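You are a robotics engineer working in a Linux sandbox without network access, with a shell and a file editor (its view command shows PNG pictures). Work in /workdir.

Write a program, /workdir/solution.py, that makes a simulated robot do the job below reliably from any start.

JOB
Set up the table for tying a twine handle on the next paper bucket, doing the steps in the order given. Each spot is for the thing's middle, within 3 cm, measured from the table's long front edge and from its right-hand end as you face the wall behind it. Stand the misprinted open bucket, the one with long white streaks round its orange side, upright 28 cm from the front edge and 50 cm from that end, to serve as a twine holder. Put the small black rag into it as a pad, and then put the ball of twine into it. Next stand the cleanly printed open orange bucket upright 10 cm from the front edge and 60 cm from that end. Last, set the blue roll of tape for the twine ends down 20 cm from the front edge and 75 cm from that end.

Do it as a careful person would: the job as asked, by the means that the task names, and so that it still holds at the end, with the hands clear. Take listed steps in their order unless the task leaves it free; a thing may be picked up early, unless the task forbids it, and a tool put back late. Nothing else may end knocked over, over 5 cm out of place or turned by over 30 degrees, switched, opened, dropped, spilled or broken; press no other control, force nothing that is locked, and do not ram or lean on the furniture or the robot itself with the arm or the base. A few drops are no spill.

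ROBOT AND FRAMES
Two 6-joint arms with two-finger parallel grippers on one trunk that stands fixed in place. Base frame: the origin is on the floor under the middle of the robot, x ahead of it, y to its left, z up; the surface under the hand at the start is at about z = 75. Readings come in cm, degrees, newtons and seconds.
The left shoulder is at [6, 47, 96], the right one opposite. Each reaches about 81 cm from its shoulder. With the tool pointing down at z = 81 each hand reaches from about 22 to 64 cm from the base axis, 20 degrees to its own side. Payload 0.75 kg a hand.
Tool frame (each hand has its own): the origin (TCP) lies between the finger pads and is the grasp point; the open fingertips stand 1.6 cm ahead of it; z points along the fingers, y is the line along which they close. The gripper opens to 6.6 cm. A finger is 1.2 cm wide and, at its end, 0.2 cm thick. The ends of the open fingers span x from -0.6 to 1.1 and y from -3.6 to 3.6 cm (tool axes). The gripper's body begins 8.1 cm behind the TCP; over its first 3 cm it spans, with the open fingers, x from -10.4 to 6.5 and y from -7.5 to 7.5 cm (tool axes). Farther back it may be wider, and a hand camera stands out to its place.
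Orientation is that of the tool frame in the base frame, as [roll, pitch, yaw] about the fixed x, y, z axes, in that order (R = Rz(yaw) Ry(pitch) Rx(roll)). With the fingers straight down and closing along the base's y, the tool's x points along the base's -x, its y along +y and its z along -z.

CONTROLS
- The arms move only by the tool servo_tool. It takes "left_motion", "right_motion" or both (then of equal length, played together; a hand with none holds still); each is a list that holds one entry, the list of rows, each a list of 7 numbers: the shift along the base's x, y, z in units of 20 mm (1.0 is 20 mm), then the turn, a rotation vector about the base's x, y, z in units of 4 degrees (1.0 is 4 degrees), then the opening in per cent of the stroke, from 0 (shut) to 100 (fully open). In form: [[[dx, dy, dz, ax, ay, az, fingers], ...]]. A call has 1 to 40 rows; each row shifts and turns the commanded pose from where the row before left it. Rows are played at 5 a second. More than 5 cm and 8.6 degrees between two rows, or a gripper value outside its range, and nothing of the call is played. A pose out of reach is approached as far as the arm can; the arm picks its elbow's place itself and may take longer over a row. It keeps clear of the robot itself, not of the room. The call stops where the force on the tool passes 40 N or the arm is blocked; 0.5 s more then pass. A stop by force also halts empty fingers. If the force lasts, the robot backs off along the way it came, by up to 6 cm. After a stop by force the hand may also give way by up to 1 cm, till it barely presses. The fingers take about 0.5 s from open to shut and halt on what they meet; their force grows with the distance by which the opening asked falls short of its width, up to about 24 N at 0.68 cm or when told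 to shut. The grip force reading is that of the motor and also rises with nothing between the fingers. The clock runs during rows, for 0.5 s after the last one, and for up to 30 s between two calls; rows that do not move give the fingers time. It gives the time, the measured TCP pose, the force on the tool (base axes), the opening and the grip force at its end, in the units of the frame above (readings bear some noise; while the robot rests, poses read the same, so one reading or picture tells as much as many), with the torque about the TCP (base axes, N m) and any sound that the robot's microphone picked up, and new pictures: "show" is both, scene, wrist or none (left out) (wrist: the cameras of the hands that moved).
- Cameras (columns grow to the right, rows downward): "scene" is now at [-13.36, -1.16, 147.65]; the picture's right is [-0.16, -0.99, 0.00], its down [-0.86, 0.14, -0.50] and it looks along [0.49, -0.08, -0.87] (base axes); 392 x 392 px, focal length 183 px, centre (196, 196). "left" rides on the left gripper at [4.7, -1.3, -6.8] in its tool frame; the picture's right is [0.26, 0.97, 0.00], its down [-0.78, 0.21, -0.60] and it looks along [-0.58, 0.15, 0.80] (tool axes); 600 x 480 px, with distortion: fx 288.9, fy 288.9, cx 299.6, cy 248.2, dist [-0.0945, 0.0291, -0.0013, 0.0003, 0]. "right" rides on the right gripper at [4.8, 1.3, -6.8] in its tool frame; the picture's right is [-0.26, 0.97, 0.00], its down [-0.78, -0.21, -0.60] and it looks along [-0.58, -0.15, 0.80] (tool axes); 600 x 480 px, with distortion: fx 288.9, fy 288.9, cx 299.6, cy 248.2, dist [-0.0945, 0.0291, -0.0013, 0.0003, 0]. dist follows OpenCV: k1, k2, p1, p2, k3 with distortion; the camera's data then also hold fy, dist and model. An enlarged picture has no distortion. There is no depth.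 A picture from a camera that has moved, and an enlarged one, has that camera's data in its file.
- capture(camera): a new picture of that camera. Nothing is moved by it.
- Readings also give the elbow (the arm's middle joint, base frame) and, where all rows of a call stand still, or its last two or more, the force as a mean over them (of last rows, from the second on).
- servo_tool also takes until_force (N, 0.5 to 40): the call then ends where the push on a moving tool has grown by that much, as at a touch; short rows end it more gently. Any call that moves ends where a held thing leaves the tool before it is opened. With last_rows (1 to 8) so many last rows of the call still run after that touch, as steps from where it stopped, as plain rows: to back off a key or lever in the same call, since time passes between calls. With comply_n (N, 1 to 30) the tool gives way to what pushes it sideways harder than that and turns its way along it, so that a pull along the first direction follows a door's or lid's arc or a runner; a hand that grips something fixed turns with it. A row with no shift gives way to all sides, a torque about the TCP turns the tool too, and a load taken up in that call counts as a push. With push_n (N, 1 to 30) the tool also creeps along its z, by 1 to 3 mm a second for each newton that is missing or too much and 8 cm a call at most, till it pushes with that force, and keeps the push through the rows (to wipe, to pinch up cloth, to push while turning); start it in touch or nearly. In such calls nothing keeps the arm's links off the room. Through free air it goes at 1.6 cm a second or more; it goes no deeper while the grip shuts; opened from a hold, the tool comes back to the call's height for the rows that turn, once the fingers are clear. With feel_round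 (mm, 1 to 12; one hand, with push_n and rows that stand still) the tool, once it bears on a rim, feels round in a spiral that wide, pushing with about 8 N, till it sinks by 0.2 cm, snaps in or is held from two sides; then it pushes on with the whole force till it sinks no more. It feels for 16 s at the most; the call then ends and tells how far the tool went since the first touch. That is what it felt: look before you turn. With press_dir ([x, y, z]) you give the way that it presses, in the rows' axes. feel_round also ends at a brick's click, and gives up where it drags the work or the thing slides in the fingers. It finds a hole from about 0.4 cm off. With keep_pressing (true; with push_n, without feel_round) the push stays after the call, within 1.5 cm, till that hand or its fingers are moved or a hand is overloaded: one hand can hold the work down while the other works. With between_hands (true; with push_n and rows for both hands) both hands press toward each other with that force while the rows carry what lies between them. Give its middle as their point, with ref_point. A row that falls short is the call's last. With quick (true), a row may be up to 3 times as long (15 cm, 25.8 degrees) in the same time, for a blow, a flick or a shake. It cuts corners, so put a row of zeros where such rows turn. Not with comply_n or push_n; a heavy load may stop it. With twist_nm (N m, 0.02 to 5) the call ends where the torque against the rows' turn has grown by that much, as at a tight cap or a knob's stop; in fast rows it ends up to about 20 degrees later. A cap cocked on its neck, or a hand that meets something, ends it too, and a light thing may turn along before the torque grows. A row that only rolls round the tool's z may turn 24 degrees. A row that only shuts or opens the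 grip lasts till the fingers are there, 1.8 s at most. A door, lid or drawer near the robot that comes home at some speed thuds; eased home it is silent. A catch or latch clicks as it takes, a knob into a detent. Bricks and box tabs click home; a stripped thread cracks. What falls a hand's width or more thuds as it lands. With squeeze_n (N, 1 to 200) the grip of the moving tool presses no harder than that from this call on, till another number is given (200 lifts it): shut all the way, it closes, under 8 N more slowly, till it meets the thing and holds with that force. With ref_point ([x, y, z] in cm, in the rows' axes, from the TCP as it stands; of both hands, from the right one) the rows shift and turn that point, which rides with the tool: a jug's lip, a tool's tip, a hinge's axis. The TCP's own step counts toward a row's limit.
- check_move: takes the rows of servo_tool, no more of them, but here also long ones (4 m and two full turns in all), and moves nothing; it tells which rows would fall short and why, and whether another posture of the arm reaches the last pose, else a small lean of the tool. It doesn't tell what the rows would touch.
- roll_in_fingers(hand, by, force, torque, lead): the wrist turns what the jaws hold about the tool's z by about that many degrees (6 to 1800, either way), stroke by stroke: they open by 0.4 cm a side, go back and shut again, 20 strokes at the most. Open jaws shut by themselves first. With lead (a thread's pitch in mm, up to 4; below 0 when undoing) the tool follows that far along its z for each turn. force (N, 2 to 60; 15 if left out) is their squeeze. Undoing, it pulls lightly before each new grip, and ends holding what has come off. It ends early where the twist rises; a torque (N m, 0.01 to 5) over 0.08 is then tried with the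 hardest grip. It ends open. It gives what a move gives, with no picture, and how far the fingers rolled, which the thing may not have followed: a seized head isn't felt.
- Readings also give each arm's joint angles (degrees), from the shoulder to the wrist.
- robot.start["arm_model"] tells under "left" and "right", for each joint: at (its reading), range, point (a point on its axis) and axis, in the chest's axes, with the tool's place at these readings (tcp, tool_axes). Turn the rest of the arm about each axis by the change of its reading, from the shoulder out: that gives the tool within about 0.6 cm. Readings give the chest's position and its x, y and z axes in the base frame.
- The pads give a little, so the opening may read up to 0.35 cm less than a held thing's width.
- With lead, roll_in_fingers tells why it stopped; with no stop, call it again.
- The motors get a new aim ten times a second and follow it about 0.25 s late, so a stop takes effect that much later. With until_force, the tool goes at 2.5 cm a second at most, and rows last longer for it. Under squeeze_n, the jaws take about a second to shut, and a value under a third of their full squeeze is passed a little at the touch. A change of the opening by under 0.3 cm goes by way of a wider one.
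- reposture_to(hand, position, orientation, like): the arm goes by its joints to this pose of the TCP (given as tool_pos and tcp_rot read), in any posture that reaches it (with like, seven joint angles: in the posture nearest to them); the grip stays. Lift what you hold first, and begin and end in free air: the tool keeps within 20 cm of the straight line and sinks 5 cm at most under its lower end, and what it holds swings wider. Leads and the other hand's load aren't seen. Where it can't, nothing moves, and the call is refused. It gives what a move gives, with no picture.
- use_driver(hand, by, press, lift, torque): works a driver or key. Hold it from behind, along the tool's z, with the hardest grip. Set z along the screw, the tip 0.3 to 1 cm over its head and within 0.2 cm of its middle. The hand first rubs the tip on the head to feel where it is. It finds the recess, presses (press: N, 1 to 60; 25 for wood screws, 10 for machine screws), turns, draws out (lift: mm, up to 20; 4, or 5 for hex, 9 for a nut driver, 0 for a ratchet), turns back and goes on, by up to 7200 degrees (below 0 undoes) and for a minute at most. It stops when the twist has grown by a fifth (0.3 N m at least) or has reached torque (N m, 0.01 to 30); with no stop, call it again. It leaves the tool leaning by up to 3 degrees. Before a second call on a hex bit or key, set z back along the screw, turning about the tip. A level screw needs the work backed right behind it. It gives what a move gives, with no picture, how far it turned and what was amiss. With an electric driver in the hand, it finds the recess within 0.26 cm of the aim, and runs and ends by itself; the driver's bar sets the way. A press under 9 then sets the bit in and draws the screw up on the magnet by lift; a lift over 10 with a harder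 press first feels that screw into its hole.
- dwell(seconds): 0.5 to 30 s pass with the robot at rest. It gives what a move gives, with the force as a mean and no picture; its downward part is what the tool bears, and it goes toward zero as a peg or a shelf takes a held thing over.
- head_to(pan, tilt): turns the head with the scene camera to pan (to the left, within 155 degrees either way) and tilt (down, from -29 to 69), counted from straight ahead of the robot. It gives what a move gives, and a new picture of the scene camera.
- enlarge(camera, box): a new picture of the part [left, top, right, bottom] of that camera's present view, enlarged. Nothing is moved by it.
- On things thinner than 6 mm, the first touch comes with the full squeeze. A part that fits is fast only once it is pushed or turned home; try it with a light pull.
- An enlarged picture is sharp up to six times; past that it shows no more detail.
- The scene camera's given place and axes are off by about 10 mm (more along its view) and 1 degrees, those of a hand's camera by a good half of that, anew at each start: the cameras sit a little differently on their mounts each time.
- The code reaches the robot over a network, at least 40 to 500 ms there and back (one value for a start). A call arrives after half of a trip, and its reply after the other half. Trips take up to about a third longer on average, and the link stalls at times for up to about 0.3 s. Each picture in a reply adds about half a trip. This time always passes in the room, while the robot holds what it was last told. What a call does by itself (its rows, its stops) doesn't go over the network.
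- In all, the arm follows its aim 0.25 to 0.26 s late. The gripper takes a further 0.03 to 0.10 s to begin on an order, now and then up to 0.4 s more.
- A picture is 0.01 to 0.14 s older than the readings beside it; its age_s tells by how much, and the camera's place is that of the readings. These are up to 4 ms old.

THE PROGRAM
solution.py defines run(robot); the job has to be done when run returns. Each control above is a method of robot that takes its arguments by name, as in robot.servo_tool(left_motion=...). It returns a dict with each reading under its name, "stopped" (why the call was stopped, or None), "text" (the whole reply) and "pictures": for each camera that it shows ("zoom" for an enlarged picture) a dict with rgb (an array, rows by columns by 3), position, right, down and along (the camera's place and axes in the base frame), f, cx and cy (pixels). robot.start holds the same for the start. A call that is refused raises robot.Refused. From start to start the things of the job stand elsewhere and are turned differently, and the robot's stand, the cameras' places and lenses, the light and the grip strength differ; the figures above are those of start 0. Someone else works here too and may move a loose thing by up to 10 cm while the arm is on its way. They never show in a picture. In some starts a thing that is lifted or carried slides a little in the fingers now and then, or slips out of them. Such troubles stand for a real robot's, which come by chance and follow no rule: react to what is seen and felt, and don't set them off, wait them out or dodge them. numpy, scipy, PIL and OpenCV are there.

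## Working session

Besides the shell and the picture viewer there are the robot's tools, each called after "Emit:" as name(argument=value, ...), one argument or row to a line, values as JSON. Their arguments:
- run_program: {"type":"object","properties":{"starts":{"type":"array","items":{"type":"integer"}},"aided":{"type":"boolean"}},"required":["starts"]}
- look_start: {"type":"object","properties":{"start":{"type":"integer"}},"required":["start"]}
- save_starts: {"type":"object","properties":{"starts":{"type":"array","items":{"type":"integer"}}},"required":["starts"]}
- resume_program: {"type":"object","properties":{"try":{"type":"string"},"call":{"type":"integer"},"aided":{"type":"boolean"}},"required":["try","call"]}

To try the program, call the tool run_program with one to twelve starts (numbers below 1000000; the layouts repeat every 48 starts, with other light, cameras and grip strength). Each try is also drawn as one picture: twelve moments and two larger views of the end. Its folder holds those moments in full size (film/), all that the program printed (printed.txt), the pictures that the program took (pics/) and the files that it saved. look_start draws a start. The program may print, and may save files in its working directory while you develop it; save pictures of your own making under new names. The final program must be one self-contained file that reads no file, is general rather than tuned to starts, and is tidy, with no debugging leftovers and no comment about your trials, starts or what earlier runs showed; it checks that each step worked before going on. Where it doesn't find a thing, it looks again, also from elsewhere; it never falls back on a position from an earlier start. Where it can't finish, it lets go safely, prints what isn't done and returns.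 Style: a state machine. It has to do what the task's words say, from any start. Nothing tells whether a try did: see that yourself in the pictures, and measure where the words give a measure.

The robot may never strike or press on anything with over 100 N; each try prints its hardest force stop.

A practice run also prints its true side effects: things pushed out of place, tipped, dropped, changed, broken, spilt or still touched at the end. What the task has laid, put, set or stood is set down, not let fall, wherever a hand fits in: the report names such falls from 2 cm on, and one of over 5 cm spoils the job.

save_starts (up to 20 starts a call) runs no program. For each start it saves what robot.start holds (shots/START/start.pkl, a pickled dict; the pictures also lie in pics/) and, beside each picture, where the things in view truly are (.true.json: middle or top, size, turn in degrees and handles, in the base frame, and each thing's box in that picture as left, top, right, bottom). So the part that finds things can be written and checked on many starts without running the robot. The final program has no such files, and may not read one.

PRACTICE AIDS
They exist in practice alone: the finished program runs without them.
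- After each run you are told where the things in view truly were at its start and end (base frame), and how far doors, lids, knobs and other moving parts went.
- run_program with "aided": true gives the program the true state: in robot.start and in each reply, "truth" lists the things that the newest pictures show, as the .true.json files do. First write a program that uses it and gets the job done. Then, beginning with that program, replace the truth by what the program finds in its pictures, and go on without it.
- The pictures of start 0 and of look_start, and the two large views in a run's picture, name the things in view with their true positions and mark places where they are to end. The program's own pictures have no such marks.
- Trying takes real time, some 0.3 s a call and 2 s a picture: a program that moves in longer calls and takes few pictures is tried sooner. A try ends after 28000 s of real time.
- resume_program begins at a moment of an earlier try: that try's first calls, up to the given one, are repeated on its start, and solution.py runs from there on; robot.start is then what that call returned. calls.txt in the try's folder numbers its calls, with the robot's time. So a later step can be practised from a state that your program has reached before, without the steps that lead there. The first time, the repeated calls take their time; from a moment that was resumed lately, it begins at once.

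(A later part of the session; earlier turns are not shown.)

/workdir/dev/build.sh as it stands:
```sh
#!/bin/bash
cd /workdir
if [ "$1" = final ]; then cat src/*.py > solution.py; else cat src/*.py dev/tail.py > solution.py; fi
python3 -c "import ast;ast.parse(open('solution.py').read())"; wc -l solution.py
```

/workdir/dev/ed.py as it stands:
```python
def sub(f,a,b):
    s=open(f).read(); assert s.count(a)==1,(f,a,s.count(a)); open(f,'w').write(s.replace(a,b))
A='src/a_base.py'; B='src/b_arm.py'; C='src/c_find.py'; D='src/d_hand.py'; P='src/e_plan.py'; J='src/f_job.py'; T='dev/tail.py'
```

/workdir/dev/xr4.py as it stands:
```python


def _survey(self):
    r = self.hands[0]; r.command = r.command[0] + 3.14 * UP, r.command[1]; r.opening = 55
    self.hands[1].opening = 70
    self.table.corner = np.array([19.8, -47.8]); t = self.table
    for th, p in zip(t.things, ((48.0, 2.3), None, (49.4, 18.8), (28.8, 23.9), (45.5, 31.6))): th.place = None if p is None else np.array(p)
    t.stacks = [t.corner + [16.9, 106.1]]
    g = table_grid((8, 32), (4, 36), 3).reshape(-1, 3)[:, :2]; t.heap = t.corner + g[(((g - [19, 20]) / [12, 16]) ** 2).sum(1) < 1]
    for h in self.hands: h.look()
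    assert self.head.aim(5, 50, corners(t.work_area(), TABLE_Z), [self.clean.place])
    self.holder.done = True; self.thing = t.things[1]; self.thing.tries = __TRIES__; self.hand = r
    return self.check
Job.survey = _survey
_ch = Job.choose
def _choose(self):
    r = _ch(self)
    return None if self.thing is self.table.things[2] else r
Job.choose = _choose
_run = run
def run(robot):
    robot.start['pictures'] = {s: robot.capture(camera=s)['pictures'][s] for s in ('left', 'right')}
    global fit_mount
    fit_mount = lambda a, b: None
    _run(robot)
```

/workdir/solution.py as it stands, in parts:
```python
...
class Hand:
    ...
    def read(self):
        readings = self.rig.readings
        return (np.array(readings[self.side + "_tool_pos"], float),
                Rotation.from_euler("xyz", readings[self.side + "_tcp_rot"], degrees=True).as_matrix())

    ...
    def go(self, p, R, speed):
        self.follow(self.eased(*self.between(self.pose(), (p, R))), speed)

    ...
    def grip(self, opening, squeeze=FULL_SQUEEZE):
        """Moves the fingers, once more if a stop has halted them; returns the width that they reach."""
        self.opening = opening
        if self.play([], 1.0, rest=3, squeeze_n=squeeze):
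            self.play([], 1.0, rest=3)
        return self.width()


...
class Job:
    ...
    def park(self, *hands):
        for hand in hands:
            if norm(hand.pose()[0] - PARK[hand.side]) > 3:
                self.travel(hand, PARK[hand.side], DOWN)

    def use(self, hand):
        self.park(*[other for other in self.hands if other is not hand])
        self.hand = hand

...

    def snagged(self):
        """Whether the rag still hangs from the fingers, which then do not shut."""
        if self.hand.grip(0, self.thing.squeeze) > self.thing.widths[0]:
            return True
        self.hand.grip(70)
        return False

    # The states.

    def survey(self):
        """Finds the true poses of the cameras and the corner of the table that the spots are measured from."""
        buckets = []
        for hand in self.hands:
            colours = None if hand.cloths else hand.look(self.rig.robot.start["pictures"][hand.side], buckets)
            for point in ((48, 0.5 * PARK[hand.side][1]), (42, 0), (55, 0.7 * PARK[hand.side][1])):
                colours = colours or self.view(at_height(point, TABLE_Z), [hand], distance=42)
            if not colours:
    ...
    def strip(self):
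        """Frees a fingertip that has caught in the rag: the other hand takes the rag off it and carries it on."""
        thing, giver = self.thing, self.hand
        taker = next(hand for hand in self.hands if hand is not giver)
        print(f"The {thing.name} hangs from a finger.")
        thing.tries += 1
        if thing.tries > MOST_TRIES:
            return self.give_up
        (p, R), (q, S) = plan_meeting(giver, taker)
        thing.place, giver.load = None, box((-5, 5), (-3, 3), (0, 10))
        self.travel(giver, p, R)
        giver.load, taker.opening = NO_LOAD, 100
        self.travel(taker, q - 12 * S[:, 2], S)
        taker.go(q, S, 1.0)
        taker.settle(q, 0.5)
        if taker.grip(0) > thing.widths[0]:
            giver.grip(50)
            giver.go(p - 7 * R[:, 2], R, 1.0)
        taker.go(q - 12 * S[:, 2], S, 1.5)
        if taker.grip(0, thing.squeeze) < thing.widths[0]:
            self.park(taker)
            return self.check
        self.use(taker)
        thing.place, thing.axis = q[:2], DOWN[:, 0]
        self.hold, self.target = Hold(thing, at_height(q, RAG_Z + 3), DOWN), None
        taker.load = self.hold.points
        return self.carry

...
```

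```bash
cd /workdir; cat runs/035_start71/dev.txt | cut -c1-330 | head -60; cat runs/035_start71/printed.txt
```

```text
1   look r innov[-0.01 -0.   -0.02] [-2.5   0.92  1.86]
2   look l innov[ 0.34 -0.14  0.15] [-0.5  -0.09 -5.97]
4 STATE check rag {'at': 4, 'centre': [49.4, 0.8, 86.6], 'corners': [[55.4, -1.3, 86.9], [54.9, 0.3, 84.6], [44.7, 2.8, 84.9], [43.8, -1.3, 86.1]]}
5    MOVED rag [49.4, 0.8, 86.6] 4 [49.5, 2.0, 87.2]
5   r p[48.67  1.43 94.27] ln26 yw-0 lag[ 0.05  0.07 -2.6 ] F[11.0, 13.2, 0.0] w0.46 t99.3 HELD[ 1.15 -1.91  6.78] z87.2 tlNone {'squeeze_n': 6} 
6    MOVED rag [49.5, 2.0, 87.2] 5 [35.6, 1.3, 97.4]
6   r p[ 34.48   0.47 104.3 ] ln24 yw75 lag[ 0.53  0.44 -1.71] F[13.5, 19.8, 5.1] w0.46 t102.6 HELD[ 1.82 -0.53  6.78] z97.4 tlNone  
7   l p[ 35.74  11.49 104.5 ] ln69 yw76 lag[-0.07  0.36 -0.11] F[-7.8, 4.2, 1.3] w6.6 t107.5   
8    MOVED rag [35.4, 1.2, 97.5] 7 [35.3, 0.9, 97.5]
8   l p[ 33.82   0.35 100.13] ln68 yw76 lag[-0.18  0.35 -0.37] F[-8.8, 9.1, 0.5] w6.6 t112.0   
9   l p[ 34.1   -0.01 100.55] ln69 yw76 lag[-0.07  0.35 -0.32] F[-11.1, 11.1, -0.2] w6.6 t113.1   
10    MOVED rag [35.3, 0.9, 97.5] 9 [34.6, 1.3, 97.9]
10   l p[ 34.4    0.04 100.6 ] ln69 yw77 lag[ 0.23  0.4  -0.27] F[-7.6, 10.5, 2.7] w0.46 t114.7  {'squeeze_n': 200} 
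11   r p[ 33.61   0.77 104.55] ln25 yw76 lag[-0.35  0.75 -1.46] F[4.1, 11.0, -0.2] w3.22 t116.1  {'squeeze_n': 200} 
12    MOVED rag [34.7, 1.2, 98.1] 11 [34.3, 0.6, 99.5]
12   r p[ 32.51  -0.9  106.86] ln20 yw77 lag[ 0.06  1.63 -5.55] F[6.8, 17.2, -22.3] w3.22 t119.3   
13    MOVED rag [34.3, 0.6, 99.5] 12 [33.4, 4.5, 102.1]
13    TEXT ['stops so far: 1, the hardest at 40 N', 'stopped in row 7 (right hand): the force on the tool passed its limit at 40 N (the readings are from after the stop); the commanded pose is now the measured one']
13   l p[ 33.51   3.17 103.79] ln71 yw76 lag[0. 0. 0.] F[-11.1, 9.4, -0.6] w0.46 t121.3   stopped in row 7 (right hand): the force on the tool passed its limit at 40 N (the readings are from after the stop); the commanded pose is now the measured one
13 STATE recover rag {'at': 13, 'centre': [33.4, 4.5, 102.1], 'corners': [[36.4, 6.7, 102.0], [35.2, 10.0, 104.6], [30.7, -0.4, 100.7], [31.3, -1.2, 100.9]]}
13    before release {'at': 13, 'centre': [33.4, 4.5, 102.1], 'corners': [[36.4, 6.7, 102.0], [35.2, 10.0, 104.6], [30.7, -0.4, 100.7], [31.3, -1.2, 100.9]]}
14    MOVED rag [33.4, 4.5, 102.1] 13 [33.7, 4.4, 102.1]
14    TEXT ['stops so far: 1, the hardest at 40 N']
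14   r p[ 31.64  -0.21 108.06] ln22 yw78 lag[-0.82  2.33 -4.32] F[-4.2, -5.5, 0.9] w6.58 t122.7  {'squeeze_n': 200} 
14 STATE check rag {'at': 14, 'centre': [33.7, 4.4, 102.1], 'corners': [[36.4, 7.5, 101.9], [35.4, 9.9, 104.6], [31.2, -0.6, 100.6], [31.7, -1.4, 100.8]]}
15    TEXT ['stops so far: 1, the hardest at 40 N']
15   r p[ 31.66  -0.21 107.86] ln22 yw78 lag[-0.8   2.33 -4.53] F[-4.9, -7.4, -2.3] w0.0 t127.9 HELD[-2.36 -0.98  7.15] z102.1 tlNone {'squeeze_n': 6} 
16    TEXT ['stops so far: 1, the hardest at 40 N']
16   r p[ 31.66  -0.2  107.86] ln22 yw78 lag[-0.8   2.34 -4.53] F[-3.9, -7.1, -2.2] w4.6 t129.5  {'squeeze_n': 200} 
17    TEXT ['stops so far: 1, the hardest at 40 N']
17   r p[ 29.51 -35.48 103.6 ] ln7 yw2 lag[-0.51  2.51 -4.4 ] F[12.3, 5.1, 2.1] w4.6 t134.2   
18    MOVED rag [33.7, 4.2, 102.2] 17 [47.2, 11.4, 95.8]
18    TEXT ['stops so far: 1, the hardest at 40 N']
18   l p[47.14  9.2  96.6 ] ln31 yw75 lag[-0.27 -0.32  0.06] F[-15.4, 10.0, -2.3] w0.46 t136.3 HELD[-2.24  0.55 -0.42] z95.8 tlNone  
19   look l innov[ 0.32  1.27 -0.17] [ 0.39  0.25 -0.02]
19    find misprinted bucket: True [47.9  2.4]  err[-0.3  0.4] at19 z82.2 tilt0
19     floor_patch (36.400000000000006, array([-3.71, -0.19]))
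19 STATE choose rag {'at': 19, 'centre': [47.2, 11.4, 95.8], 'corners': [[49.3, 16.3, 92.3], [48.6, 16.3, 93.3], [45.9, 6.2, 98.1], [47.1, 5.7, 98.2]]}
20    TEXT ['stops so far: 1, the hardest at 40 N']
20   r p[ 29.14 -35.62 103.14] ln7 yw2 lag[-0.88  2.36 -4.87] F[2.1, 2.2, -9.1] w4.6 t138.0   
21    MOVED rag [47.3, 11.4, 95.8] 20 [27.9, 35.6, 112.4]
21    TEXT ['stops so far: 1, the hardest at 40 N']
21   l p[ 26.44  35.29 112.4 ] ln2 yw0 lag[ 0.43 -0.71  0.4 ] F[7.1, -6.3, 4.3] w0.44 t141.7 HELD[-1.46  0.31 -0.06] z112.4 tlNone  
22    find misprinted bucket: True [47.9  2.3]  err[-0.3  0.3] at22 z82.2 tilt0
22    find clean bucket: True [28.7 23.7]  err[-0.4  0.3] at22 z82.2 tilt0
22    find ball of twine: True [49.2 18.6]  err[-0.6  0.3] at22 z78.6 tilt0
22    find tape: True [45.6 31.4]  err[-0.3  0.3] at22 z76.2 tilt0
22 END [ 19.8 -47.8] [array([36.7, 58.3])] 66
The rag hangs from a finger.
Setback: the left arm stopped: stopped in row 7 (right hand): the force on the tool passed its limit at 40 N (the readings are from after the stop); the commanded pose is now the measured one.
The rag is in the holder.
Not done: the ball of twine is not in its place.
Not done: the clean bucket is not in its place.
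Not done: the tape is not in its place.
```

```bash
cd /workdir; cat > /tmp/e1.py <<'EOF'
exec(open('dev/ed.py').read())
sub(J, '''        if taker.grip(0) > thing.widths[0]:
            giver.grip(50)
            giver.go(p - 7 * R[:, 2], R, 1.0)
        taker.go(q - 12 * S[:, 2], S, 1.5)
        if taker.grip(0, thing.squeeze) < thing.widths[0]:
            self.park(taker)
            return self.check
        self.use(taker)
''', '''        if taker.grip(0) > thing.widths[0]:
            giver.grip(50)
            self.tug(giver, p - 7 * R[:, 2], R)
        self.tug(taker, q - 12 * S[:, 2], S)
        if self.snagged() or taker.grip(0, thing.squeeze) < thing.widths[0]:
            taker.grip(100)
            self.tug(taker, q - 12 * S[:, 2], S)
            self.park(taker)
            return self.check
        self.tug(taker, q - 12 * S[:, 2], S)
        self.use(taker)
''')
sub(J, '''    # The states.
''', '''    def tug(self, hand, p, R):
        """A move that may pull against the other hand; a stop by force ends it and slackens both arms."""
        try:
            hand.go(p, R, 1.0)
        except Setback:
            for each in self.hands:
                each.command = each.read()

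    # The states.
''')
EOF
python3 /tmp/e1.py; dev/build.sh; sed 's/__TRIES__/7/' dev/xr4.py >> solution.py
```

```text
1757 solution.py
```

Emit:
resume_program(
  try="026_start71",
  call=55,
  aided=true,
)

```text
start 71: the program ran to its end; ended at 219 s after 52 calls; force stops 2, the hardest at 40 N; side effects: none; picture: runs/036_start71/film.png
truly, at the start (base frame, cm): misprinted bucket middle [33.6, 3.0, 82.2], turned 7.0 degrees; work table middle [56.4, 71.4, 37.5], turned -90.0 degrees; rag middle [60.3, -23.0, 76.3], its own corners [[58.6, -18.7, 76.4], [61.0, -28.3, 76.4], [60.5, -27.7, 75.3], [58.1, -18.0, 75.3]], 33% lying open; ball of twine middle [49.8, 18.3, 78.6], turned -157.0 degrees; blank bucket middle [29.1, 23.4, 82.2], turned 89.0 degrees; masking tape middle [45.9, 31.1, 76.2], turned 103.0 degrees; twine length middle [34.3, -20.1, 77.3]; twine length middle [35.1, -11.6, 75.1]; twine length middle [33.2, -19.3, 76.7]; twine length middle [38.3, -16.6, 76.8]; twine length middle [33.3, -19.5, 76.6]; twine length middle [33.4, -19.6, 76.5]; twine length middle [33.3, -19.6, 76.4]; twine length middle [38.3, -14.2, 75.8]; twine length middle [37.6, -18.6, 76.8]; twine length middle [37.4, -18.9, 76.7]
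truly, at the end (base frame, cm): misprinted bucket middle [48.2, 2.0, 82.2], turned 7.0 degrees; work table middle [56.4, 71.4, 37.5], turned -90.0 degrees; rag middle [48.0, 2.1, 77.1], its own corners [[41.8, 2.6, 76.1], [46.6, 3.1, 76.9], [48.0, 7.9, 76.2], [41.6, 0.8, 76.1]], 42% lying open; ball of twine middle [49.8, 18.3, 78.6], turned -157.0 degrees; blank bucket middle [29.1, 23.4, 82.2], turned 89.0 degrees; masking tape middle [45.9, 31.1, 76.2], turned 103.0 degrees; finished bucket middle [37.0, 57.9, 96.1], turned 60.0 degrees; finished bucket middle [37.0, 57.9, 95.2], turned 50.0 degrees; finished bucket middle [37.0, 57.9, 94.3], turned 70.0 degrees; finished bucket middle [37.0, 57.9, 93.5], turned 40.0 degrees; finished bucket middle [37.0, 57.9, 92.6], turned 80.0 degrees; twine length middle [37.6, -35.1, 77.1]; finished bucket middle [37.0, 57.9, 91.7], turned 60.0 degrees; twine length middle [39.7, -37.0, 77.1]; finished bucket middle [37.0, 57.9, 90.8], turned 30.0 degrees; twine length middle [39.0, -37.6, 76.5]
The rag hangs from a finger.
The rag hangs from a finger.
The rag is in the holder.
Not done: the ball of twine is not in its place.
Not done: the clean bucket is not in its place.
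Not done: the tape is not in its place.
```

```bash
cd /workdir; cat runs/036_start71/dev.txt | grep -v "TEXT \['stops so far: [0-9], the hardest at 40 N'\]" | cut -c1-230 | head -90
```

```text
1   look r innov[-0.01 -0.   -0.02] [-2.5   0.92  1.86]
2   look l innov[ 0.34 -0.14  0.15] [-0.5  -0.09 -5.97]
4 STATE check rag {'at': 4, 'centre': [49.4, 0.8, 86.6], 'corners': [[55.4, -1.3, 86.9], [54.9, 0.3, 84.6], [44.7, 2.8, 84.9], [43.8, -1.3, 86.1]]}
5    MOVED rag [49.4, 0.8, 86.6] 4 [49.5, 1.9, 87.2]
5   r p[48.66  1.43 94.25] ln26 yw-0 lag[ 0.04  0.07 -2.62] F[11.2, 13.3, 0.0] w0.46 t98.8 HELD[ 1.13 -2.    6.73] z87.2 tlNone {'squeeze_n': 6} 
6    MOVED rag [49.5, 1.9, 87.2] 5 [35.7, 1.3, 97.3]
6   r p[ 34.55   0.49 104.18] ln24 yw75 lag[ 0.6   0.46 -1.83] F[9.7, 14.3, 0.1] w0.46 t102.4 HELD[ 1.82 -0.55  6.76] z97.3 tlNone  
7   l p[ 35.74  11.45 104.74] ln69 yw76 lag[-0.07  0.32  0.13] F[-1.0, 1.9, 4.6] w6.6 t107.2   
8    MOVED rag [35.5, 1.3, 97.4] 7 [35.3, 0.9, 97.4]
8   l p[ 33.78   0.32 100.14] ln69 yw76 lag[-0.22  0.32 -0.36] F[-9.3, 10.6, 0.2] w6.6 t111.7   
9   l p[ 34.03   0.02 100.55] ln69 yw76 lag[-0.18  0.35 -0.31] F[-10.4, 11.2, 0.6] w6.6 t112.7   
10    MOVED rag [35.4, 1.0, 97.5] 9 [34.7, 1.1, 97.7]
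10   l p[ 34.42   0.02 100.69] ln69 yw76 lag[ 0.21  0.35 -0.17] F[-4.9, 7.9, 3.1] w0.46 t114.3  {'squeeze_n': 200} 
11    MOVED rag [34.7, 1.1, 97.7] 10 [34.9, 1.0, 97.9]
11   r p[ 33.57   0.82 104.45] ln24 yw76 lag[-0.39  0.8  -1.56] F[4.1, 13.2, 1.0] w3.22 t115.7  {'squeeze_n': 200} 
12    MOVED rag [34.9, 1.0, 97.9] 11 [34.4, 0.5, 99.2]
12   r p[ 32.51  -0.76 106.51] ln20 yw77 lag[ 0.06  1.77 -5.9 ] F[8.7, 22.7, -19.3] w3.22 t119.0   
13    MOVED rag [34.4, 0.5, 99.2] 12 [33.7, 2.9, 101.1]
13    TEXT ['stops so far: 1, the hardest at 40 N', 'stopped in row 7 (right hand): the force on the tool passed its limit at 40 N (the readings are from after the stop); the commanded pose is now the measured one']
13   l p[ 33.6    1.77 103.24] ln71 yw77 lag[0. 0. 0.] F[-10.2, 7.1, -0.6] w0.46 t121.0   stopped in row 7 (right hand): the force on the tool passed its limit at 40 N (the readings are from after the stop); the commanded pose is 
14   r p[ 32.38  -0.46 106.9 ] ln21 yw77 lag[ 0.5  -0.31  0.01] F[-2.6, -7.2, 0.0] w0.25 t124.5 HELD[-1.16 -0.22  6.64] z101.1 tlNone {'squeeze_n': 6} 
15    MOVED rag [33.5, 2.8, 101.1] 14 [33.2, 1.6, 100.4]
15   l p[ 33.7    1.76 103.26] ln71 yw77 lag[ 0.1  -0.01  0.02] F[-3.5, 4.9, 3.1] w6.6 t126.1  {'squeeze_n': 200} 
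16   l p[ 36.25  10.84 103.89] ln70 yw76 lag[ 0.44 -0.29 -0.71] F[13.6, -8.7, -2.0] w6.6 t129.8   
17   l p[ 26.42  35.73 111.93] ln2 yw-0 lag[ 0.42 -0.27 -0.07] F[2.0, 0.3, -6.0] w6.6 t134.6   
17 STATE check rag {'at': 17, 'centre': [33.1, 1.7, 100.5], 'corners': [[37.5, 4.5, 99.9], [33.0, 5.3, 96.5], [30.5, -0.5, 97.1], [34.2, -3.5, 99.1]]}
18   r p[ 32.2   -0.41 106.99] ln21 yw77 lag[ 0.32 -0.26  0.1 ] F[-1.6, -4.4, 0.1] w0.25 t135.8 HELD[ 0.17 -0.29  6.87] z100.5 tlNone {'squeeze_n': 6} 
19    MOVED rag [33.1, 1.7, 100.5] 18 [35.5, 2.1, 98.5]
19   r p[ 34.35  -0.06 104.95] ln23 yw75 lag[ 0.36 -0.06 -1.07] F[11.9, 17.7, 6.5] w0.25 t137.7 HELD[0.27 0.21 6.89] z98.5 tlNone  
20   l p[ 35.9   11.23 105.07] ln70 yw75 lag[0.09 0.1  0.46] F[-3.3, 4.0, 2.9] w6.6 t142.5   
21   l p[ 33.99   0.23 100.55] ln70 yw75 lag[-0.01  0.22  0.05] F[-9.5, 10.4, 1.0] w6.6 t146.9   
22    MOVED rag [35.4, 1.9, 98.5] 21 [34.7, 2.3, 98.8]
22   l p[ 34.34   0.28 100.64] ln70 yw76 lag[0.34 0.28 0.14] F[-6.5, 8.7, 0.5] w0.46 t148.6  {'squeeze_n': 200} 
23    MOVED rag [34.7, 2.3, 98.8] 22 [34.7, 2.1, 99.0]
23   r p[ 33.56   0.3  105.06] ln24 yw75 lag[-0.43  0.31 -0.95] F[0.6, 8.1, -0.7] w3.27 t150.0  {'squeeze_n': 200} 
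24    MOVED rag [34.7, 2.1, 99.0] 23 [34.4, 1.3, 100.3]
24   r p[ 32.16  -1.   107.32] ln19 yw76 lag[-0.32  1.55 -5.09] F[6.1, 19.9, -21.9] w3.24 t153.0   
25    MOVED rag [34.4, 1.3, 100.3] 24 [33.6, 4.6, 102.5]
25    TEXT ['stops so far: 2, the hardest at 40 N', 'stopped in row 9 (right hand): the force on the tool passed its limit at 40 N (the readings are from after the stop); the commanded pose is now the measured one']
25   l p[ 33.33   2.71 103.87] ln73 yw74 lag[0. 0. 0.] F[-10.2, 9.3, -0.8] w0.46 t155.4   stopped in row 9 (right hand): the force on the tool passed its limit at 40 N (the readings are from after the stop); the commanded pose is 
26    MOVED rag [33.6, 4.6, 102.5] 25 [33.8, 4.4, 102.6]
26   r p[ 31.46  -0.36 108.26] ln21 yw77 lag[-0.13  0.3  -0.42] F[-0.5, 0.6, 3.0] w0.0 t158.4 HELD[-2.82 -0.69  7.19] z102.6 tlNone {'squeeze_n': 6} 
27   r p[ 31.47  -0.45 108.31] ln21 yw77 lag[-0.12  0.21 -0.37] F[-8.1, -16.3, -9.5] w4.6 t159.8  {'squeeze_n': 200} 
28   l p[ 33.43   2.43 104.01] ln73 yw74 lag[ 0.1  -0.28  0.14] F[-0.8, 3.5, 1.6] w0.62 t161.1  {'squeeze_n': 6} 
29    MOVED rag [33.9, 4.3, 102.6] 28 [36.4, 12.4, 102.5]
29   l p[ 36.1   10.46 103.85] ln70 yw76 lag[ 0.29 -0.67 -0.75] F[13.2, -8.8, -2.3] w0.62 t164.7   
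30   r p[ 30.16 -37.45 107.74] ln0 yw0 lag[ 0.15  0.56 -0.26] F[11.6, 5.2, 4.0] w4.6 t168.3   
30 STATE carry rag {'at': 30, 'centre': [36.4, 12.5, 102.5], 'corners': [[38.2, 17.0, 102.3], [37.1, 17.0, 100.1], [35.1, 7.5, 100.5], [35.7, 6.9, 100.8]]}
33   l p[47.46  2.04 98.65] ln24 yw-181 lag[ 0.24 -0.35  0.25] F[-4.4, 6.0, 2.3] w0.6 t187.6 HELD[-2.19 -0.36 -0.93] z98.6 tlNone  
34   look l innov[-0.97  1.19  0.01] [ 0.58  1.1  -0.27]
34    find misprinted bucket: True [47.9  2.4]  err[-0.3  0.4] at34 z82.2 tilt0
34 STATE put rag {'at': 34, 'centre': [45.1, 2.5, 98.6], 'corners': [[51.3, 3.5, 101.1], [41.1, 4.3, 101.3], [39.4, 2.0, 95.4], [50.9, 2.2, 100.4]]}
35   l p[46.84  2.71 94.47] ln21 yw-181 lag[ 0.21 -0.34  0.37] F[1.2, 0.0, 4.2] w0.6 t190.2 HELD[-1.33  0.77 -0.46] z94.5 tlNone  
36   l p[46.88  2.39 91.71] ln20 yw-181 lag[ 0.13 -0.53  0.37] F[0.2, -1.1, 4.4] w0.6 t192.1 HELD[-1.32  0.85 -0.61] z91.9 tlNone  
37   l p[47.01  2.27 88.73] ln18 yw-181 lag[ 0.13 -0.51  0.38] F[2.5, -4.1, 5.4] w0.6 t193.9 HELD[-1.37  0.63 -0.6 ] z88.9 tlNone  
38   l p[47.08  2.24 86.25] ln17 yw-181 lag[ 0.11 -0.42  0.42] F[3.4, -4.6, 6.1] w0.6 t195.6 HELD[-1.33  0.59 -0.65] z86.5 tlNone  
39   l p[47.11  2.24 84.04] ln16 yw-181 lag[ 0.05 -0.33  0.24] F[-6.1, 7.1, 2.6] w0.6 t197.0 HELD[-1.37  0.57 -0.66] z84.3 tlNone  
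40   l p[47.06  2.18 82.71] ln15 yw-181 lag[-0.06 -0.32  0.22] F[-7.6, 9.0, 3.2] w0.6 t198.2 HELD[-1.32  0.61 -0.67] z83.0 tlNone  
41   l p[47.03  2.34 83.05] ln15 yw-181 lag[-0.09 -0.16 -0.66] F[-15.7, 19.6, -1.7] w0.6 t199.4 HELD[-1.4   0.57 -0.64] z83.3 tlNone  
41    before release {'at': 41, 'centre': [45.5, 1.8, 83.3], 'corners': [[51.9, 2.6, 85.1], [41.3, 3.3, 80.5], [41.6, 0.6, 80.2], [51.4, 1.4, 84.3]]}
42   l p[47.1   2.26 83.55] ln15 yw-181 lag[-0.01 -0.25 -0.16] F[-19.3, 22.6, 0.5] w3.59 t200.9  {'squeeze_n': 200} 
43   l p[47.37  1.92 93.49] ln21 yw-183 lag[ 0.22 -0.26 -2.9 ] F[-0.5, 1.2, -8.7] w3.59 t203.5   
44   l p[47.22  2.19 96.6 ] ln21 yw-183 lag[ 0.4  -0.4  -2.71] F[3.6, -3.8, -6.2] w3.59 t205.0   
44 STATE check rag {'at': 44, 'centre': [48.0, 2.1, 77.1], 'corners': [[54.9, 1.6, 76.4], [48.0, 7.9, 76.2], [41.6, 0.8, 76.1], [44.7, -2.0, 77.6]]}
45   l p[47.13  2.06 97.11] ln22 yw-183 lag[ 0.32 -0.54 -2.2 ] F[12.2, -16.1, -0.1] w0.0 t208.2 HELD[-6.45 -1.58 18.9 ] z77.1 tlNone {'squeeze_n': 6} 
46   l p[47.18  2.06 96.87] ln22 yw-183 lag[ 0.36 -0.54 -2.44] F[22.3, -28.1, 5.3] w4.65 t209.7  {'squeeze_n': 200} 
47   l p[40.99  4.11 94.54] ln29 yw-181 lag[ 0.33 -0.34 -1.89] F[12.3, -21.1, 0.4] w4.65 t212.1   
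48   look l innov[-0.29  0.12 -0.16] [0.   0.09 0.02]
48    find misprinted bucket: True [47.8  2.3]  err[-0.4  0.3] at48 z82.2 tilt0
48     floor_patch (95.76000000000002, array([-0.5 ,  0.35]))
48 STATE choose rag {'at': 48, 'centre': [48.0, 2.1, 77.1], 'corners': [[54.9, 1.6, 76.4], [48.0, 7.9, 76.2], [41.6, 0.8, 76.1], [44.7, -2.0, 77.6]]}
49   l p[ 26.58  35.33 112.2 ] ln2 yw-1 lag[ 0.58 -0.66  0.19] F[6.0, -3.8, -0.1] w4.65 t219.1   
50    find misprinted bucket: True [47.7  2.3]  err[-0.5  0.3] at50 z82.2 tilt0
50    find clean bucket: True [28.7 23.7]  err[-0.4  0.3] at50 z82.2 tilt0
50    find ball of twine: True [49.2 18.6]  err[-0.6  0.3] at50 z78.6 tilt0
50    find tape: True [45.6 31.4]  err[-0.3  0.3] at50 z76.2 tilt0
50 END [ 19.8 -47.8] [array([36.7, 58.3])] 66
```

```bash
cd /workdir; dev/build.sh
```

```text
1757 solution.py
```

Emit:
run_program(
  starts=[71,72,74,75,76,77,78,79,60],
  aided=true,
)

```text
start 71: the program ran to its end; ended at 239 s after 134 calls; force stops 0; side effects: none; picture: runs/037_start71/film.png
truly, at the start (base frame, cm): misprinted bucket middle [33.6, 3.0, 82.2], turned 7.0 degrees; work table middle [56.4, 71.4, 37.5], turned -90.0 degrees; rag middle [60.3, -23.0, 76.3], its own corners [[58.6, -18.7, 76.4], [61.0, -28.3, 76.4], [60.5, -27.7, 75.3], [58.1, -18.0, 75.3]], 33% lying open; ball of twine middle [49.8, 18.3, 78.6], turned -157.0 degrees; blank bucket middle [29.1, 23.4, 82.2], turned 89.0 degrees; masking tape middle [45.9, 31.1, 76.2], turned 103.0 degrees; twine length middle [34.3, -20.1, 77.3]; twine length middle [35.1, -11.6, 75.1]; twine length middle [33.2, -19.3, 76.7]; twine length middle [38.3, -16.6, 76.8]; twine length middle [33.3, -19.5, 76.6]; twine length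 middle [33.4, -19.6, 76.5]; twine length middle [33.3, -19.6, 76.4]; twine length middle [38.3, -14.2, 75.8]; twine length middle [37.6, -18.6, 76.8]; twine length middle [37.4, -18.9, 76.7]
truly, at the end (base frame, cm): misprinted bucket middle [48.6, 1.9, 82.2], turned 9.0 degrees; work table middle [56.4, 71.4, 37.5], turned -90.0 degrees; rag middle [50.1, 2.6, 77.0], its own corners [[46.0, -0.2, 77.1], [54.8, 4.0, 77.4], [54.4, 5.3, 76.5], [47.1, -0.2, 76.1]], 35% lying open; ball of twine middle [51.3, -0.6, 80.2], turned -144.0 degrees; blank bucket middle [30.1, 12.1, 82.2], turned 88.0 degrees; masking tape middle [40.0, 27.1, 76.2], turned 105.0 degrees; finished bucket middle [37.0, 57.9, 96.1], turned 60.0 degrees; finished bucket middle [37.0, 57.9, 95.2], turned 50.0 degrees; finished bucket middle [37.0, 57.9, 94.3], turned 70.0 degrees; finished bucket middle [37.0, 57.9, 93.5], turned 40.0 degrees; finished bucket middle [37.0, 57.9, 92.6], turned 80.0 degrees; finished bucket middle [37.0, 57.9, 91.7], turned 60.0 degrees; finished bucket middle [37.0, 57.9, 90.8], turned 30.0 degrees; twine length middle [37.6, -35.1, 77.1]; finished bucket middle [37.0, 57.9, 90.0], turned 70.0 degrees; twine length middle [39.7, -37.0, 77.1]
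The misprinted bucket stands 0.1 cm from its spot.
The rag is in the holder.
The ball of twine is in the holder.
The clean bucket stands 0.3 cm from its spot.
The tape stands 0.3 cm from its spot.
The table is set up.

start 72: the program ran to its end; ended at 264 s after 149 calls; force stops 0; side effects: none; picture: runs/037_start72/film.png
truly, at the start (base frame, cm): misprinted bucket middle [30.9, 2.6, 82.2], turned -176.0 degrees; work table middle [56.4, 71.4, 37.5], turned -90.0 degrees; rag middle [60.3, -23.0, 76.3], its own corners [[58.6, -18.7, 76.4], [61.0, -28.3, 76.4], [60.5, -27.7, 75.3], [58.1, -18.0, 75.3]], 33% lying open; ball of twine middle [49.6, 17.2, 78.6], turned -105.0 degrees; blank bucket middle [33.0, 22.9, 82.2], turned 4.0 degrees; masking tape middle [52.7, 30.2, 76.2], turned -173.0 degrees; twine length middle [35.1, -11.6, 75.1]; twine length middle [38.3, -16.6, 76.8]; twine length middle [38.3, -14.2, 75.8]; twine length middle [34.3, -20.1, 77.3]; twine length middle [33.2, -19.3, 76.7]; twine length middle [38.9, -14.4, 75.8]; twine length middle [33.3, -19.5, 76.6]; twine length middle [42.0, -12.2, 76.1]; twine length middle [33.4, -19.6, 76.5]; twine length middle [37.6, -18.6, 76.8]
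truly, at the end (base frame, cm): misprinted bucket middle [48.1, 3.0, 82.2], turned -174.0 degrees; work table middle [56.4, 71.4, 37.5], turned -90.0 degrees; rag middle [49.0, 4.4, 77.1], its own corners [[45.2, 1.4, 77.2], [53.6, 6.0, 77.9], [52.8, 7.9, 76.8], [46.4, 0.8, 76.1]], 36% lying open; ball of twine middle [50.1, -0.1, 80.1], turned -47.0 degrees; blank bucket middle [29.9, 12.0, 82.2], turned 0.0 degrees; masking tape middle [39.8, 27.3, 76.2], turned -177.0 degrees; finished bucket middle [37.0, 57.9, 96.1], turned 60.0 degrees; finished bucket middle [37.0, 57.9, 95.2], turned 50.0 degrees; finished bucket middle [37.0, 57.9, 94.3], turned 70.0 degrees; finished bucket middle [37.0, 57.9, 93.5], turned 40.0 degrees; finished bucket middle [37.0, 57.9, 92.6], turned 80.0 degrees; finished bucket middle [37.0, 57.9, 91.7], turned 60.0 degrees; finished bucket middle [37.0, 57.9, 90.8], turned 30.0 degrees; finished bucket middle [37.0, 57.9, 90.0], turned 70.0 degrees; twine length middle [37.6, -35.1, 77.1]; twine length middle [39.7, -37.0, 77.1]
The misprinted bucket stands 1.1 cm from its spot.
The rag is in the holder.
The ball of twine is in the holder.
The clean bucket stands 0.4 cm from its spot.
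The tape stands 0.7 cm from its spot.
The table is set up.

start 74: the program ran to its end; ended at 287 s after 137 calls; force stops 0; side effects: none; picture: runs/037_start74/film.png
truly, at the start (base frame, cm): misprinted bucket middle [29.0, 3.0, 82.2], turned -90.0 degrees; work table middle [56.4, 71.4, 37.5], turned -90.0 degrees; rag middle [60.3, -23.0, 76.3], its own corners [[58.6, -18.7, 76.4], [61.0, -28.3, 76.4], [60.5, -27.7, 75.3], [58.1, -18.0, 75.3]], 33% lying open; ball of twine middle [50.0, 17.2, 78.6], turned 117.0 degrees; blank bucket middle [31.6, 23.2, 82.2], turned -20.0 degrees; masking tape middle [53.9, 32.5, 76.2], turned -139.0 degrees; twine length middle [35.1, -11.6, 75.1]; twine length middle [38.3, -14.2, 75.8]; twine length middle [38.3, -16.6, 76.8]; finished bucket middle [37.0, 57.9, 96.1], turned 60.0 degrees; twine length middle [38.9, -14.4, 75.8]; twine length middle [42.0, -12.2, 76.1]; twine length middle [33.2, -19.3, 76.7]; twine length middle [34.3, -20.1, 77.3]; twine length middle [42.4, -12.4, 76.0]; finished bucket middle [37.0, 57.9, 95.2], turned 50.0 degrees
truly, at the end (base frame, cm): misprinted bucket middle [48.4, 2.3, 82.2], turned -90.0 degrees; work table middle [56.4, 71.4, 37.5], turned -90.0 degrees; rag middle [49.3, 4.5, 77.4], its own corners [[45.7, 2.0, 77.4], [51.0, 8.9, 80.0], [51.5, 7.5, 76.1], [47.8, 2.4, 76.1]], 39% lying open; ball of twine middle [50.3, -0.9, 80.3], turned 146.0 degrees; blank bucket middle [30.4, 12.2, 82.2], turned -21.0 degrees; masking tape middle [40.8, 26.9, 76.2], turned -135.0 degrees; finished bucket middle [37.0, 57.9, 96.1], turned 60.0 degrees; finished bucket middle [37.0, 57.9, 95.2], turned 50.0 degrees; finished bucket middle [37.0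, 57.9, 94.3], turned 70.0 degrees; finished bucket middle [37.0, 57.9, 93.5], turned 40.0 degrees; finished bucket middle [37.0, 57.9, 92.6], turned 80.0 degrees; finished bucket middle [37.0, 57.9, 91.7], turned 60.0 degrees; finished bucket middle [37.0, 57.9, 90.8], turned 30.0 degrees; finished bucket middle [37.0, 57.9, 90.0], turned 70.0 degrees; twine length middle [37.6, -35.1, 77.1]; finished bucket middle [37.0, 57.9, 89.1], turned 50.0 degrees
The misprinted bucket stands 0.6 cm from its spot.
The rag is in the holder.
The ball of twine is in the holder.
The clean bucket stands 0.5 cm from its spot.
The tape stands 0.2 cm from its spot.
The table is set up.

start 75: the program ran to its end; ended at 311 s after 164 calls; force stops 0; side effects: none; picture: runs/037_start75/film.png
truly, at the start (base frame, cm): misprinted bucket middle [37.9, -8.9, 82.2], turned -90.0 degrees; work table middle [61.4, 61.4, 37.5], turned -90.0 degrees; rag middle [65.3, -33.0, 76.3], its own corners [[63.6, -28.7, 76.4], [66.0, -38.3, 76.4], [65.5, -37.7, 75.3], [63.1, -28.0, 75.3]], 33% lying open; ball of twine middle [57.0, 9.0, 78.6], turned -90.0 degrees; blank bucket middle [37.2, 13.7, 82.2], turned -68.0 degrees; masking tape middle [57.5, 28.2, 76.2], turned -95.0 degrees; twine length middle [40.1, -21.6, 75.1]; twine length middle [33.7, -28.0, 75.1]; twine length middle [38.2, -29.3, 76.7]; twine length middle [38.3, -29.5, 76.6]; twine length middle [39.3, -30.1, 77.3]; twine length middle [38.4, -29.6, 76.5]; twine length middle [38.3, -29.6, 76.4]; twine length middle [43.3, -24.2, 75.8]; twine length middle [43.3, -26.6, 76.8]; twine length middle [43.9, -24.4, 75.8]
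truly, at the end (base frame, cm): misprinted bucket middle [51.5, -8.5, 82.2], turned -86.0 degrees; work table middle [61.4, 61.4, 37.5], turned -90.0 degrees; rag middle [52.4, -6.8, 77.0], its own corners [[56.0, -3.3, 78.5], [52.9, -12.4, 76.7], [48.7, -9.4, 76.1], [53.0, -1.8, 77.5]], 38% lying open; ball of twine middle [55.2, -9.0, 80.6], turned -83.0 degrees; blank bucket middle [34.0, 2.2, 82.2], turned -70.0 degrees; masking tape middle [44.5, 17.6, 76.2], turned -158.0 degrees; finished bucket middle [42.0, 47.9, 96.1], turned 60.0 degrees; finished bucket middle [42.0, 47.9, 95.2], turned 50.0 degrees; finished bucket middle [42.0, 47.9, 94.3], turned 70.0 degrees; finished bucket middle [42.0, 47.9, 93.5], turned 40.0 degrees; finished bucket middle [42.0, 47.9, 92.6], turned 80.0 degrees; finished bucket middle [42.0, 47.9, 91.7], turned 60.0 degrees; finished bucket middle [42.0, 47.9, 90.8], turned 30.0 degrees; finished bucket middle [42.0, 47.9, 90.0], turned 70.0 degrees; finished bucket middle [42.0, 47.9, 89.1], turned 50.0 degrees; finished bucket middle [42.0, 47.9, 88.2], turned 90.0 degrees
The misprinted bucket stands 0.9 cm from its spot.
The rag is in the holder.
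The ball of twine is in the holder.
The clean bucket stands 0.5 cm from its spot.
The tape stands 0.8 cm from its spot.
The table is set up.

start 76: the program ran to its end; ended at 265 s after 133 calls; force stops 0; side effects: none; picture: runs/037_start76/film.png
truly, at the start (base frame, cm): misprinted bucket middle [29.0, 3.0, 82.2], turned -90.0 degrees; work table middle [56.4, 71.4, 37.5], turned -90.0 degrees; rag middle [60.3, -23.0, 76.3], its own corners [[58.6, -18.6, 76.4], [61.0, -28.3, 76.4], [60.5, -27.6, 75.3], [58.1, -18.0, 75.3]], 33% lying open; ball of twine middle [49.9, 19.7, 78.6], turned 0.0 degrees; blank bucket middle [31.6, 25.7, 82.2], turned 172.0 degrees; masking tape middle [53.4, 38.2, 76.2], turned -93.0 degrees; twine length middle [35.1, -11.6, 75.1]; twine length middle [34.3, -20.1, 77.3]; twine length middle [33.2, -19.3, 76.7]; twine length middle [38.3, -16.6, 76.8]; twine length middle [33.4, -19.5, 76.6]; twine length middle [33.4, -19.6, 76.5]; twine length middle [38.3, -14.2, 75.8]; twine length middle [33.3, -19.6, 76.4]; twine length middle [37.6, -18.6, 76.8]; twine length middle [38.9, -14.4, 75.8]
truly, at the end (base frame, cm): misprinted bucket middle [48.5, 2.1, 82.2], turned -88.0 degrees; work table middle [56.4, 71.4, 37.5], turned -90.0 degrees; rag middle [49.7, 3.3, 77.2], its own corners [[45.7, 0.9, 77.1], [54.4, 5.2, 78.6], [53.7, 3.8, 76.1], [47.8, 0.4, 76.1]], 33% lying open; ball of twine middle [50.9, -0.7, 80.1], turned 14.0 degrees; blank bucket middle [30.0, 12.4, 82.2], turned 171.0 degrees; masking tape middle [40.3, 27.5, 76.2], turned -76.0 degrees; finished bucket middle [37.0, 57.9, 96.1], turned 60.0 degrees; finished bucket middle [37.0, 57.9, 95.2], turned 50.0 degrees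; finished bucket middle [37.0, 57.9, 94.3], turned 70.0 degrees; finished bucket middle [37.0, 57.9, 93.5], turned 40.0 degrees; finished bucket middle [37.0, 57.9, 92.6], turned 80.0 degrees; finished bucket middle [37.0, 57.9, 91.7], turned 60.0 degrees; finished bucket middle [37.0, 57.9, 90.8], turned 30.0 degrees; finished bucket middle [37.0, 57.9, 90.0], turned 70.0 degrees; twine length middle [37.6, -35.1, 77.1]; finished bucket middle [37.0, 57.9, 89.1], turned 50.0 degrees
The misprinted bucket stands 0.5 cm from its spot.
The rag is in the holder.
The ball of twine is in the holder.
The clean bucket stands 0.8 cm from its spot.
The tape stands 0.6 cm from its spot.
The table is set up.

start 77: the program ran to its end; ended at 317 s after 163 calls; force stops 0; side effects: none; picture: runs/037_start77/film.png
truly, at the start (base frame, cm): misprinted bucket middle [29.5, -3.6, 82.2], turned -96.0 degrees; work table middle [56.4, 66.4, 37.5], turned -90.0 degrees; rag middle [60.3, -28.0, 76.3], its own corners [[58.6, -23.6, 76.4], [61.0, -33.3, 76.4], [60.5, -32.6, 75.3], [58.1, -23.0, 75.3]], 33% lying open; ball of twine middle [52.3, 13.3, 78.6], turned -80.0 degrees; blank bucket middle [34.3, 17.7, 82.2], turned 83.0 degrees; masking tape middle [55.5, 32.5, 76.2], turned 80.0 degrees; finished bucket middle [37.0, 52.9, 96.1], turned 60.0 degrees; finished bucket middle [37.0, 52.9, 95.2], turned 50.0 degrees; twine length middle [38.3, -19.2, 75.8]; twine length middle [38.3, -21.6, 76.8]; finished bucket middle [37.0, 52.9, 94.3], turned 70.0 degrees; twine length middle [38.9, -19.4, 75.8]; twine length middle [42.0, -17.2, 76.1]; twine length middle [33.2, -24.3, 76.7]; twine length middle [34.3, -25.1, 77.3]; twine length middle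 [33.4, -24.5, 76.6]
truly, at the end (base frame, cm): misprinted bucket middle [47.7, -3.4, 82.2], turned -125.0 degrees; work table middle [56.4, 66.4, 37.5], turned -90.0 degrees; rag middle [47.9, -4.1, 76.9], its own corners [[43.0, -6.0, 77.3], [52.9, -4.3, 76.9], [52.8, -2.3, 76.1], [43.5, -6.7, 76.1]], 36% lying open; ball of twine middle [46.6, 0.1, 79.9], turned -52.0 degrees; blank bucket middle [30.0, 7.0, 82.2], turned 80.0 degrees; masking tape middle [40.4, 21.9, 76.2], turned 157.0 degrees; finished bucket middle [37.0, 52.9, 96.1], turned 60.0 degrees; finished bucket middle [37.0, 52.9, 95.2], turned 50.0 degrees; finished bucket middle [37.0, 52.9, 94.3], turned 70.0 degrees; finished bucket middle [37.0, 52.9, 93.5], turned 40.0 degrees; finished bucket middle [37.0, 52.9, 92.6], turned 80.0 degrees; finished bucket middle [37.0, 52.9, 91.7], turned 60.0 degrees; finished bucket middle [37.0, 52.9, 90.8], turned 30.0 degrees; finished bucket middle [37.0, 52.9, 90.0], turned 70.0 degrees; finished bucket middle [37.0, 52.9, 89.1], turned 50.0 degrees; finished bucket middle [37.0, 52.9, 88.2], turned 90.0 degrees
The misprinted bucket stands 0.8 cm from its spot.
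The rag is in the holder.
The ball of twine is in the holder.
The clean bucket stands 0.4 cm from its spot.
The tape stands 0.2 cm from its spot.
The table is set up.

start 78: the program ran to its end; ended at 272 s after 133 calls; force stops 0; side effects: none; picture: runs/037_start78/film.png
truly, at the start (base frame, cm): misprinted bucket middle [29.0, 3.0, 82.2], turned -90.0 degrees; work table middle [56.4, 71.4, 37.5], turned -90.0 degrees; rag middle [60.3, -23.0, 76.3], its own corners [[58.6, -18.6, 76.4], [61.0, -28.3, 76.4], [60.5, -27.6, 75.3], [58.1, -18.0, 75.3]], 33% lying open; ball of twine middle [53.3, 19.8, 78.6], turned 131.0 degrees; blank bucket middle [33.5, 22.1, 82.2], turned 177.0 degrees; masking tape middle [54.7, 32.6, 76.2], turned -173.0 degrees; twine length middle [35.1, -11.6, 75.1]; twine length middle [38.3, -16.6, 76.8]; twine length middle [38.3, -14.2, 75.8]; twine length middle [34.3, -20.1, 77.3]; twine length middle [33.2, -19.3, 76.7]; twine length middle [38.9, -14.4, 75.8]; twine length middle [33.4, -19.5, 76.6]; twine length middle [33.4, -19.6, 76.5]; twine length middle [42.0, -12.2, 76.1]; twine length middle [37.6, -18.6, 76.8]
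truly, at the end (base frame, cm): misprinted bucket middle [48.5, 2.0, 82.2], turned -89.0 degrees; work table middle [56.4, 71.4, 37.5], turned -90.0 degrees; rag middle [49.4, 3.5, 77.4], its own corners [[45.5, 1.8, 77.1], [53.8, 6.0, 80.0], [52.0, 6.3, 76.1], [45.4, 3.3, 76.2]], 40% lying open; ball of twine middle [50.3, -1.2, 80.0], turned 141.0 degrees; blank bucket middle [30.2, 12.1, 82.2], turned 173.0 degrees; masking tape middle [40.0, 27.0, 76.2], turned -179.0 degrees; finished bucket middle [37.0, 57.9, 96.1], turned 60.0 degrees; finished bucket middle [37.0, 57.9, 95.2], turned 50.0 degrees; finished bucket middle [37.0, 57.9, 94.3], turned 70.0 degrees; finished bucket middle [37.0, 57.9, 93.5], turned 40.0 degrees; finished bucket middle [37.0, 57.9, 92.6], turned 80.0 degrees; finished bucket middle [37.0, 57.9, 91.7], turned 60.0 degrees; finished bucket middle [37.0, 57.9, 90.8], turned 30.0 degrees; finished bucket middle [37.0, 57.9, 90.0], turned 70.0 degrees; twine length middle [37.6, -35.1, 77.1]; twine length middle [39.7, -37.0, 77.1]
The misprinted bucket stands 0.1 cm from its spot.
The rag is in the holder.
The ball of twine is in the holder.
The clean bucket stands 0.3 cm from its spot.
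The tape stands 0.4 cm from its spot.
The table is set up.

start 79: the program ran to its end; ended at 343 s after 166 calls; force stops 0; side effects: none; picture: runs/037_start79/film.png
truly, at the start (base frame, cm): misprinted bucket middle [29.0, -7.0, 82.2], turned -90.0 degrees; work table middle [56.4, 61.4, 37.5], turned -90.0 degrees; rag middle [60.3, -33.0, 76.3], its own corners [[58.6, -28.6, 76.4], [61.0, -38.3, 76.4], [60.5, -37.6, 75.3], [58.1, -28.0, 75.3]], 33% lying open; ball of twine middle [50.3, 7.4, 78.6], turned 4.0 degrees; blank bucket middle [31.5, 13.2, 82.2], turned -20.0 degrees; masking tape middle [53.3, 25.0, 76.2], turned 81.0 degrees; twine length middle [35.1, -21.6, 75.1]; twine length middle [38.3, -24.2, 75.8]; twine length middle [33.2, -29.3, 76.7]; twine length middle [38.3, -26.6, 76.8]; twine length middle [34.3, -30.1, 77.3]; twine length middle [33.4, -29.5, 76.6]; twine length middle [38.9, -24.4, 75.8]; twine length middle [28.7, -28.0, 75.1]; twine length middle [33.4, -29.6, 76.5]; twine length middle [33.3, -29.6, 76.4]
truly, at the end (base frame, cm): misprinted bucket middle [47.6, -8.5, 82.2], turned -87.0 degrees; work table middle [56.4, 61.4, 37.5], turned -90.0 degrees; rag middle [47.8, -10.3, 77.1], its own corners [[43.6, -7.6, 77.4], [52.5, -12.4, 78.3], [51.9, -13.7, 76.1], [42.6, -9.6, 76.1]], 35% lying open; ball of twine middle [49.5, -5.7, 79.8], turned -27.0 degrees; blank bucket middle [30.5, 2.3, 82.2], turned -21.0 degrees; masking tape middle [40.8, 17.5, 76.2], turned 10.0 degrees; finished bucket middle [37.0, 47.9, 96.1], turned 60.0 degrees; finished bucket middle [37.0, 47.9, 95.2], turned 50.0 degrees; finished bucket middle [37.0, 47.9, 94.3], turned 70.0 degrees; finished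 bucket middle [37.0, 47.9, 93.5], turned 40.0 degrees; finished bucket middle [37.0, 47.9, 92.6], turned 80.0 degrees; finished bucket middle [37.0, 47.9, 91.7], turned 60.0 degrees; finished bucket middle [37.0, 47.9, 90.8], turned 30.0 degrees; finished bucket middle [37.0, 47.9, 90.0], turned 70.0 degrees; finished bucket middle [37.0, 47.9, 89.1], turned 50.0 degrees; finished bucket middle [37.0, 47.9, 88.2], turned 90.0 degrees
The misprinted bucket stands 0.9 cm from its spot.
The rag is in the holder.
The ball of twine is in the holder.
The clean bucket stands 0.5 cm from its spot.
The tape stands 0.7 cm from its spot.
The table is set up.

start 60: the program ran to its end; ended at 293 s after 147 calls; force stops 0; side effects: none; picture: runs/037_start60/film.png
truly, at the start (base frame, cm): misprinted bucket middle [34.9, 3.4, 82.2], turned -179.0 degrees; work table middle [61.4, 71.4, 37.5], turned -90.0 degrees; rag middle [65.3, -23.0, 76.3], its own corners [[63.6, -18.7, 76.4], [66.0, -28.3, 76.4], [65.5, -27.7, 75.3], [63.1, -18.0, 75.3]], 33% lying open; ball of twine middle [57.0, 20.4, 78.6], turned 91.0 degrees; blank bucket middle [35.3, 25.2, 82.2], turned 109.0 degrees; masking tape middle [58.3, 34.2, 76.2], turned 125.0 degrees; finished bucket middle [42.0, 57.9, 96.1], turned 60.0 degrees; twine length middle [40.1, -11.6, 75.1]; finished bucket middle [42.0, 57.9, 95.2], turned 50.0 degrees; twine length middle [38.2, -19.3, 76.7]; twine length middle [33.7, -18.0, 75.1]; twine length middle [39.3, -20.1, 77.3]; twine length middle [38.3, -19.5, 76.6]; finished bucket middle [42.0, 57.9, 94.3], turned 70.0 degrees; twine length middle [38.4, -19.6, 76.5]; twine length middle [38.3, -19.6, 76.4]
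truly, at the end (base frame, cm): misprinted bucket middle [53.0, 1.8, 82.2], turned -177.0 degrees; work table middle [61.4, 71.4, 37.5], turned -90.0 degrees; rag middle [53.1, 3.2, 77.0], its own corners [[52.3, -1.5, 76.8], [55.9, 7.9, 76.7], [52.4, 8.5, 76.4], [51.6, -1.3, 76.1]], 39% lying open; ball of twine middle [56.4, 0.3, 80.0], turned -157.0 degrees; blank bucket middle [34.3, 12.1, 82.2], turned 108.0 degrees; masking tape middle [43.7, 27.0, 76.2], turned 132.0 degrees; finished bucket middle [42.0, 57.9, 96.1], turned 60.0 degrees; finished bucket middle [42.0, 57.9, 95.2], turned 50.0 degrees; finished bucket middle [42.0, 57.9, 94.3], turned 70.0 degrees; finished bucket middle [42.0, 57.9, 93.5], turned 40.0 degrees; finished bucket middle [42.0, 57.9, 92.6], turned 80.0 degrees; finished bucket middle [42.0, 57.9, 91.7], turned 60.0 degrees; finished bucket middle [42.0, 57.9, 90.8], turned 30.0 degrees; finished bucket middle [42.0, 57.9, 90.0], turned 70.0 degrees; twine length middle [42.6, -35.1, 77.1]; finished bucket middle [42.0, 57.9, 89.1], turned 50.0 degrees
The misprinted bucket stands 0.6 cm from its spot.
The rag is in the holder.
The ball of twine is in the holder.
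The clean bucket stands 0.3 cm from its spot.
Setback: the fingers missed the tape.
The tape stands 0.8 cm from its spot.
The table is set up.
```

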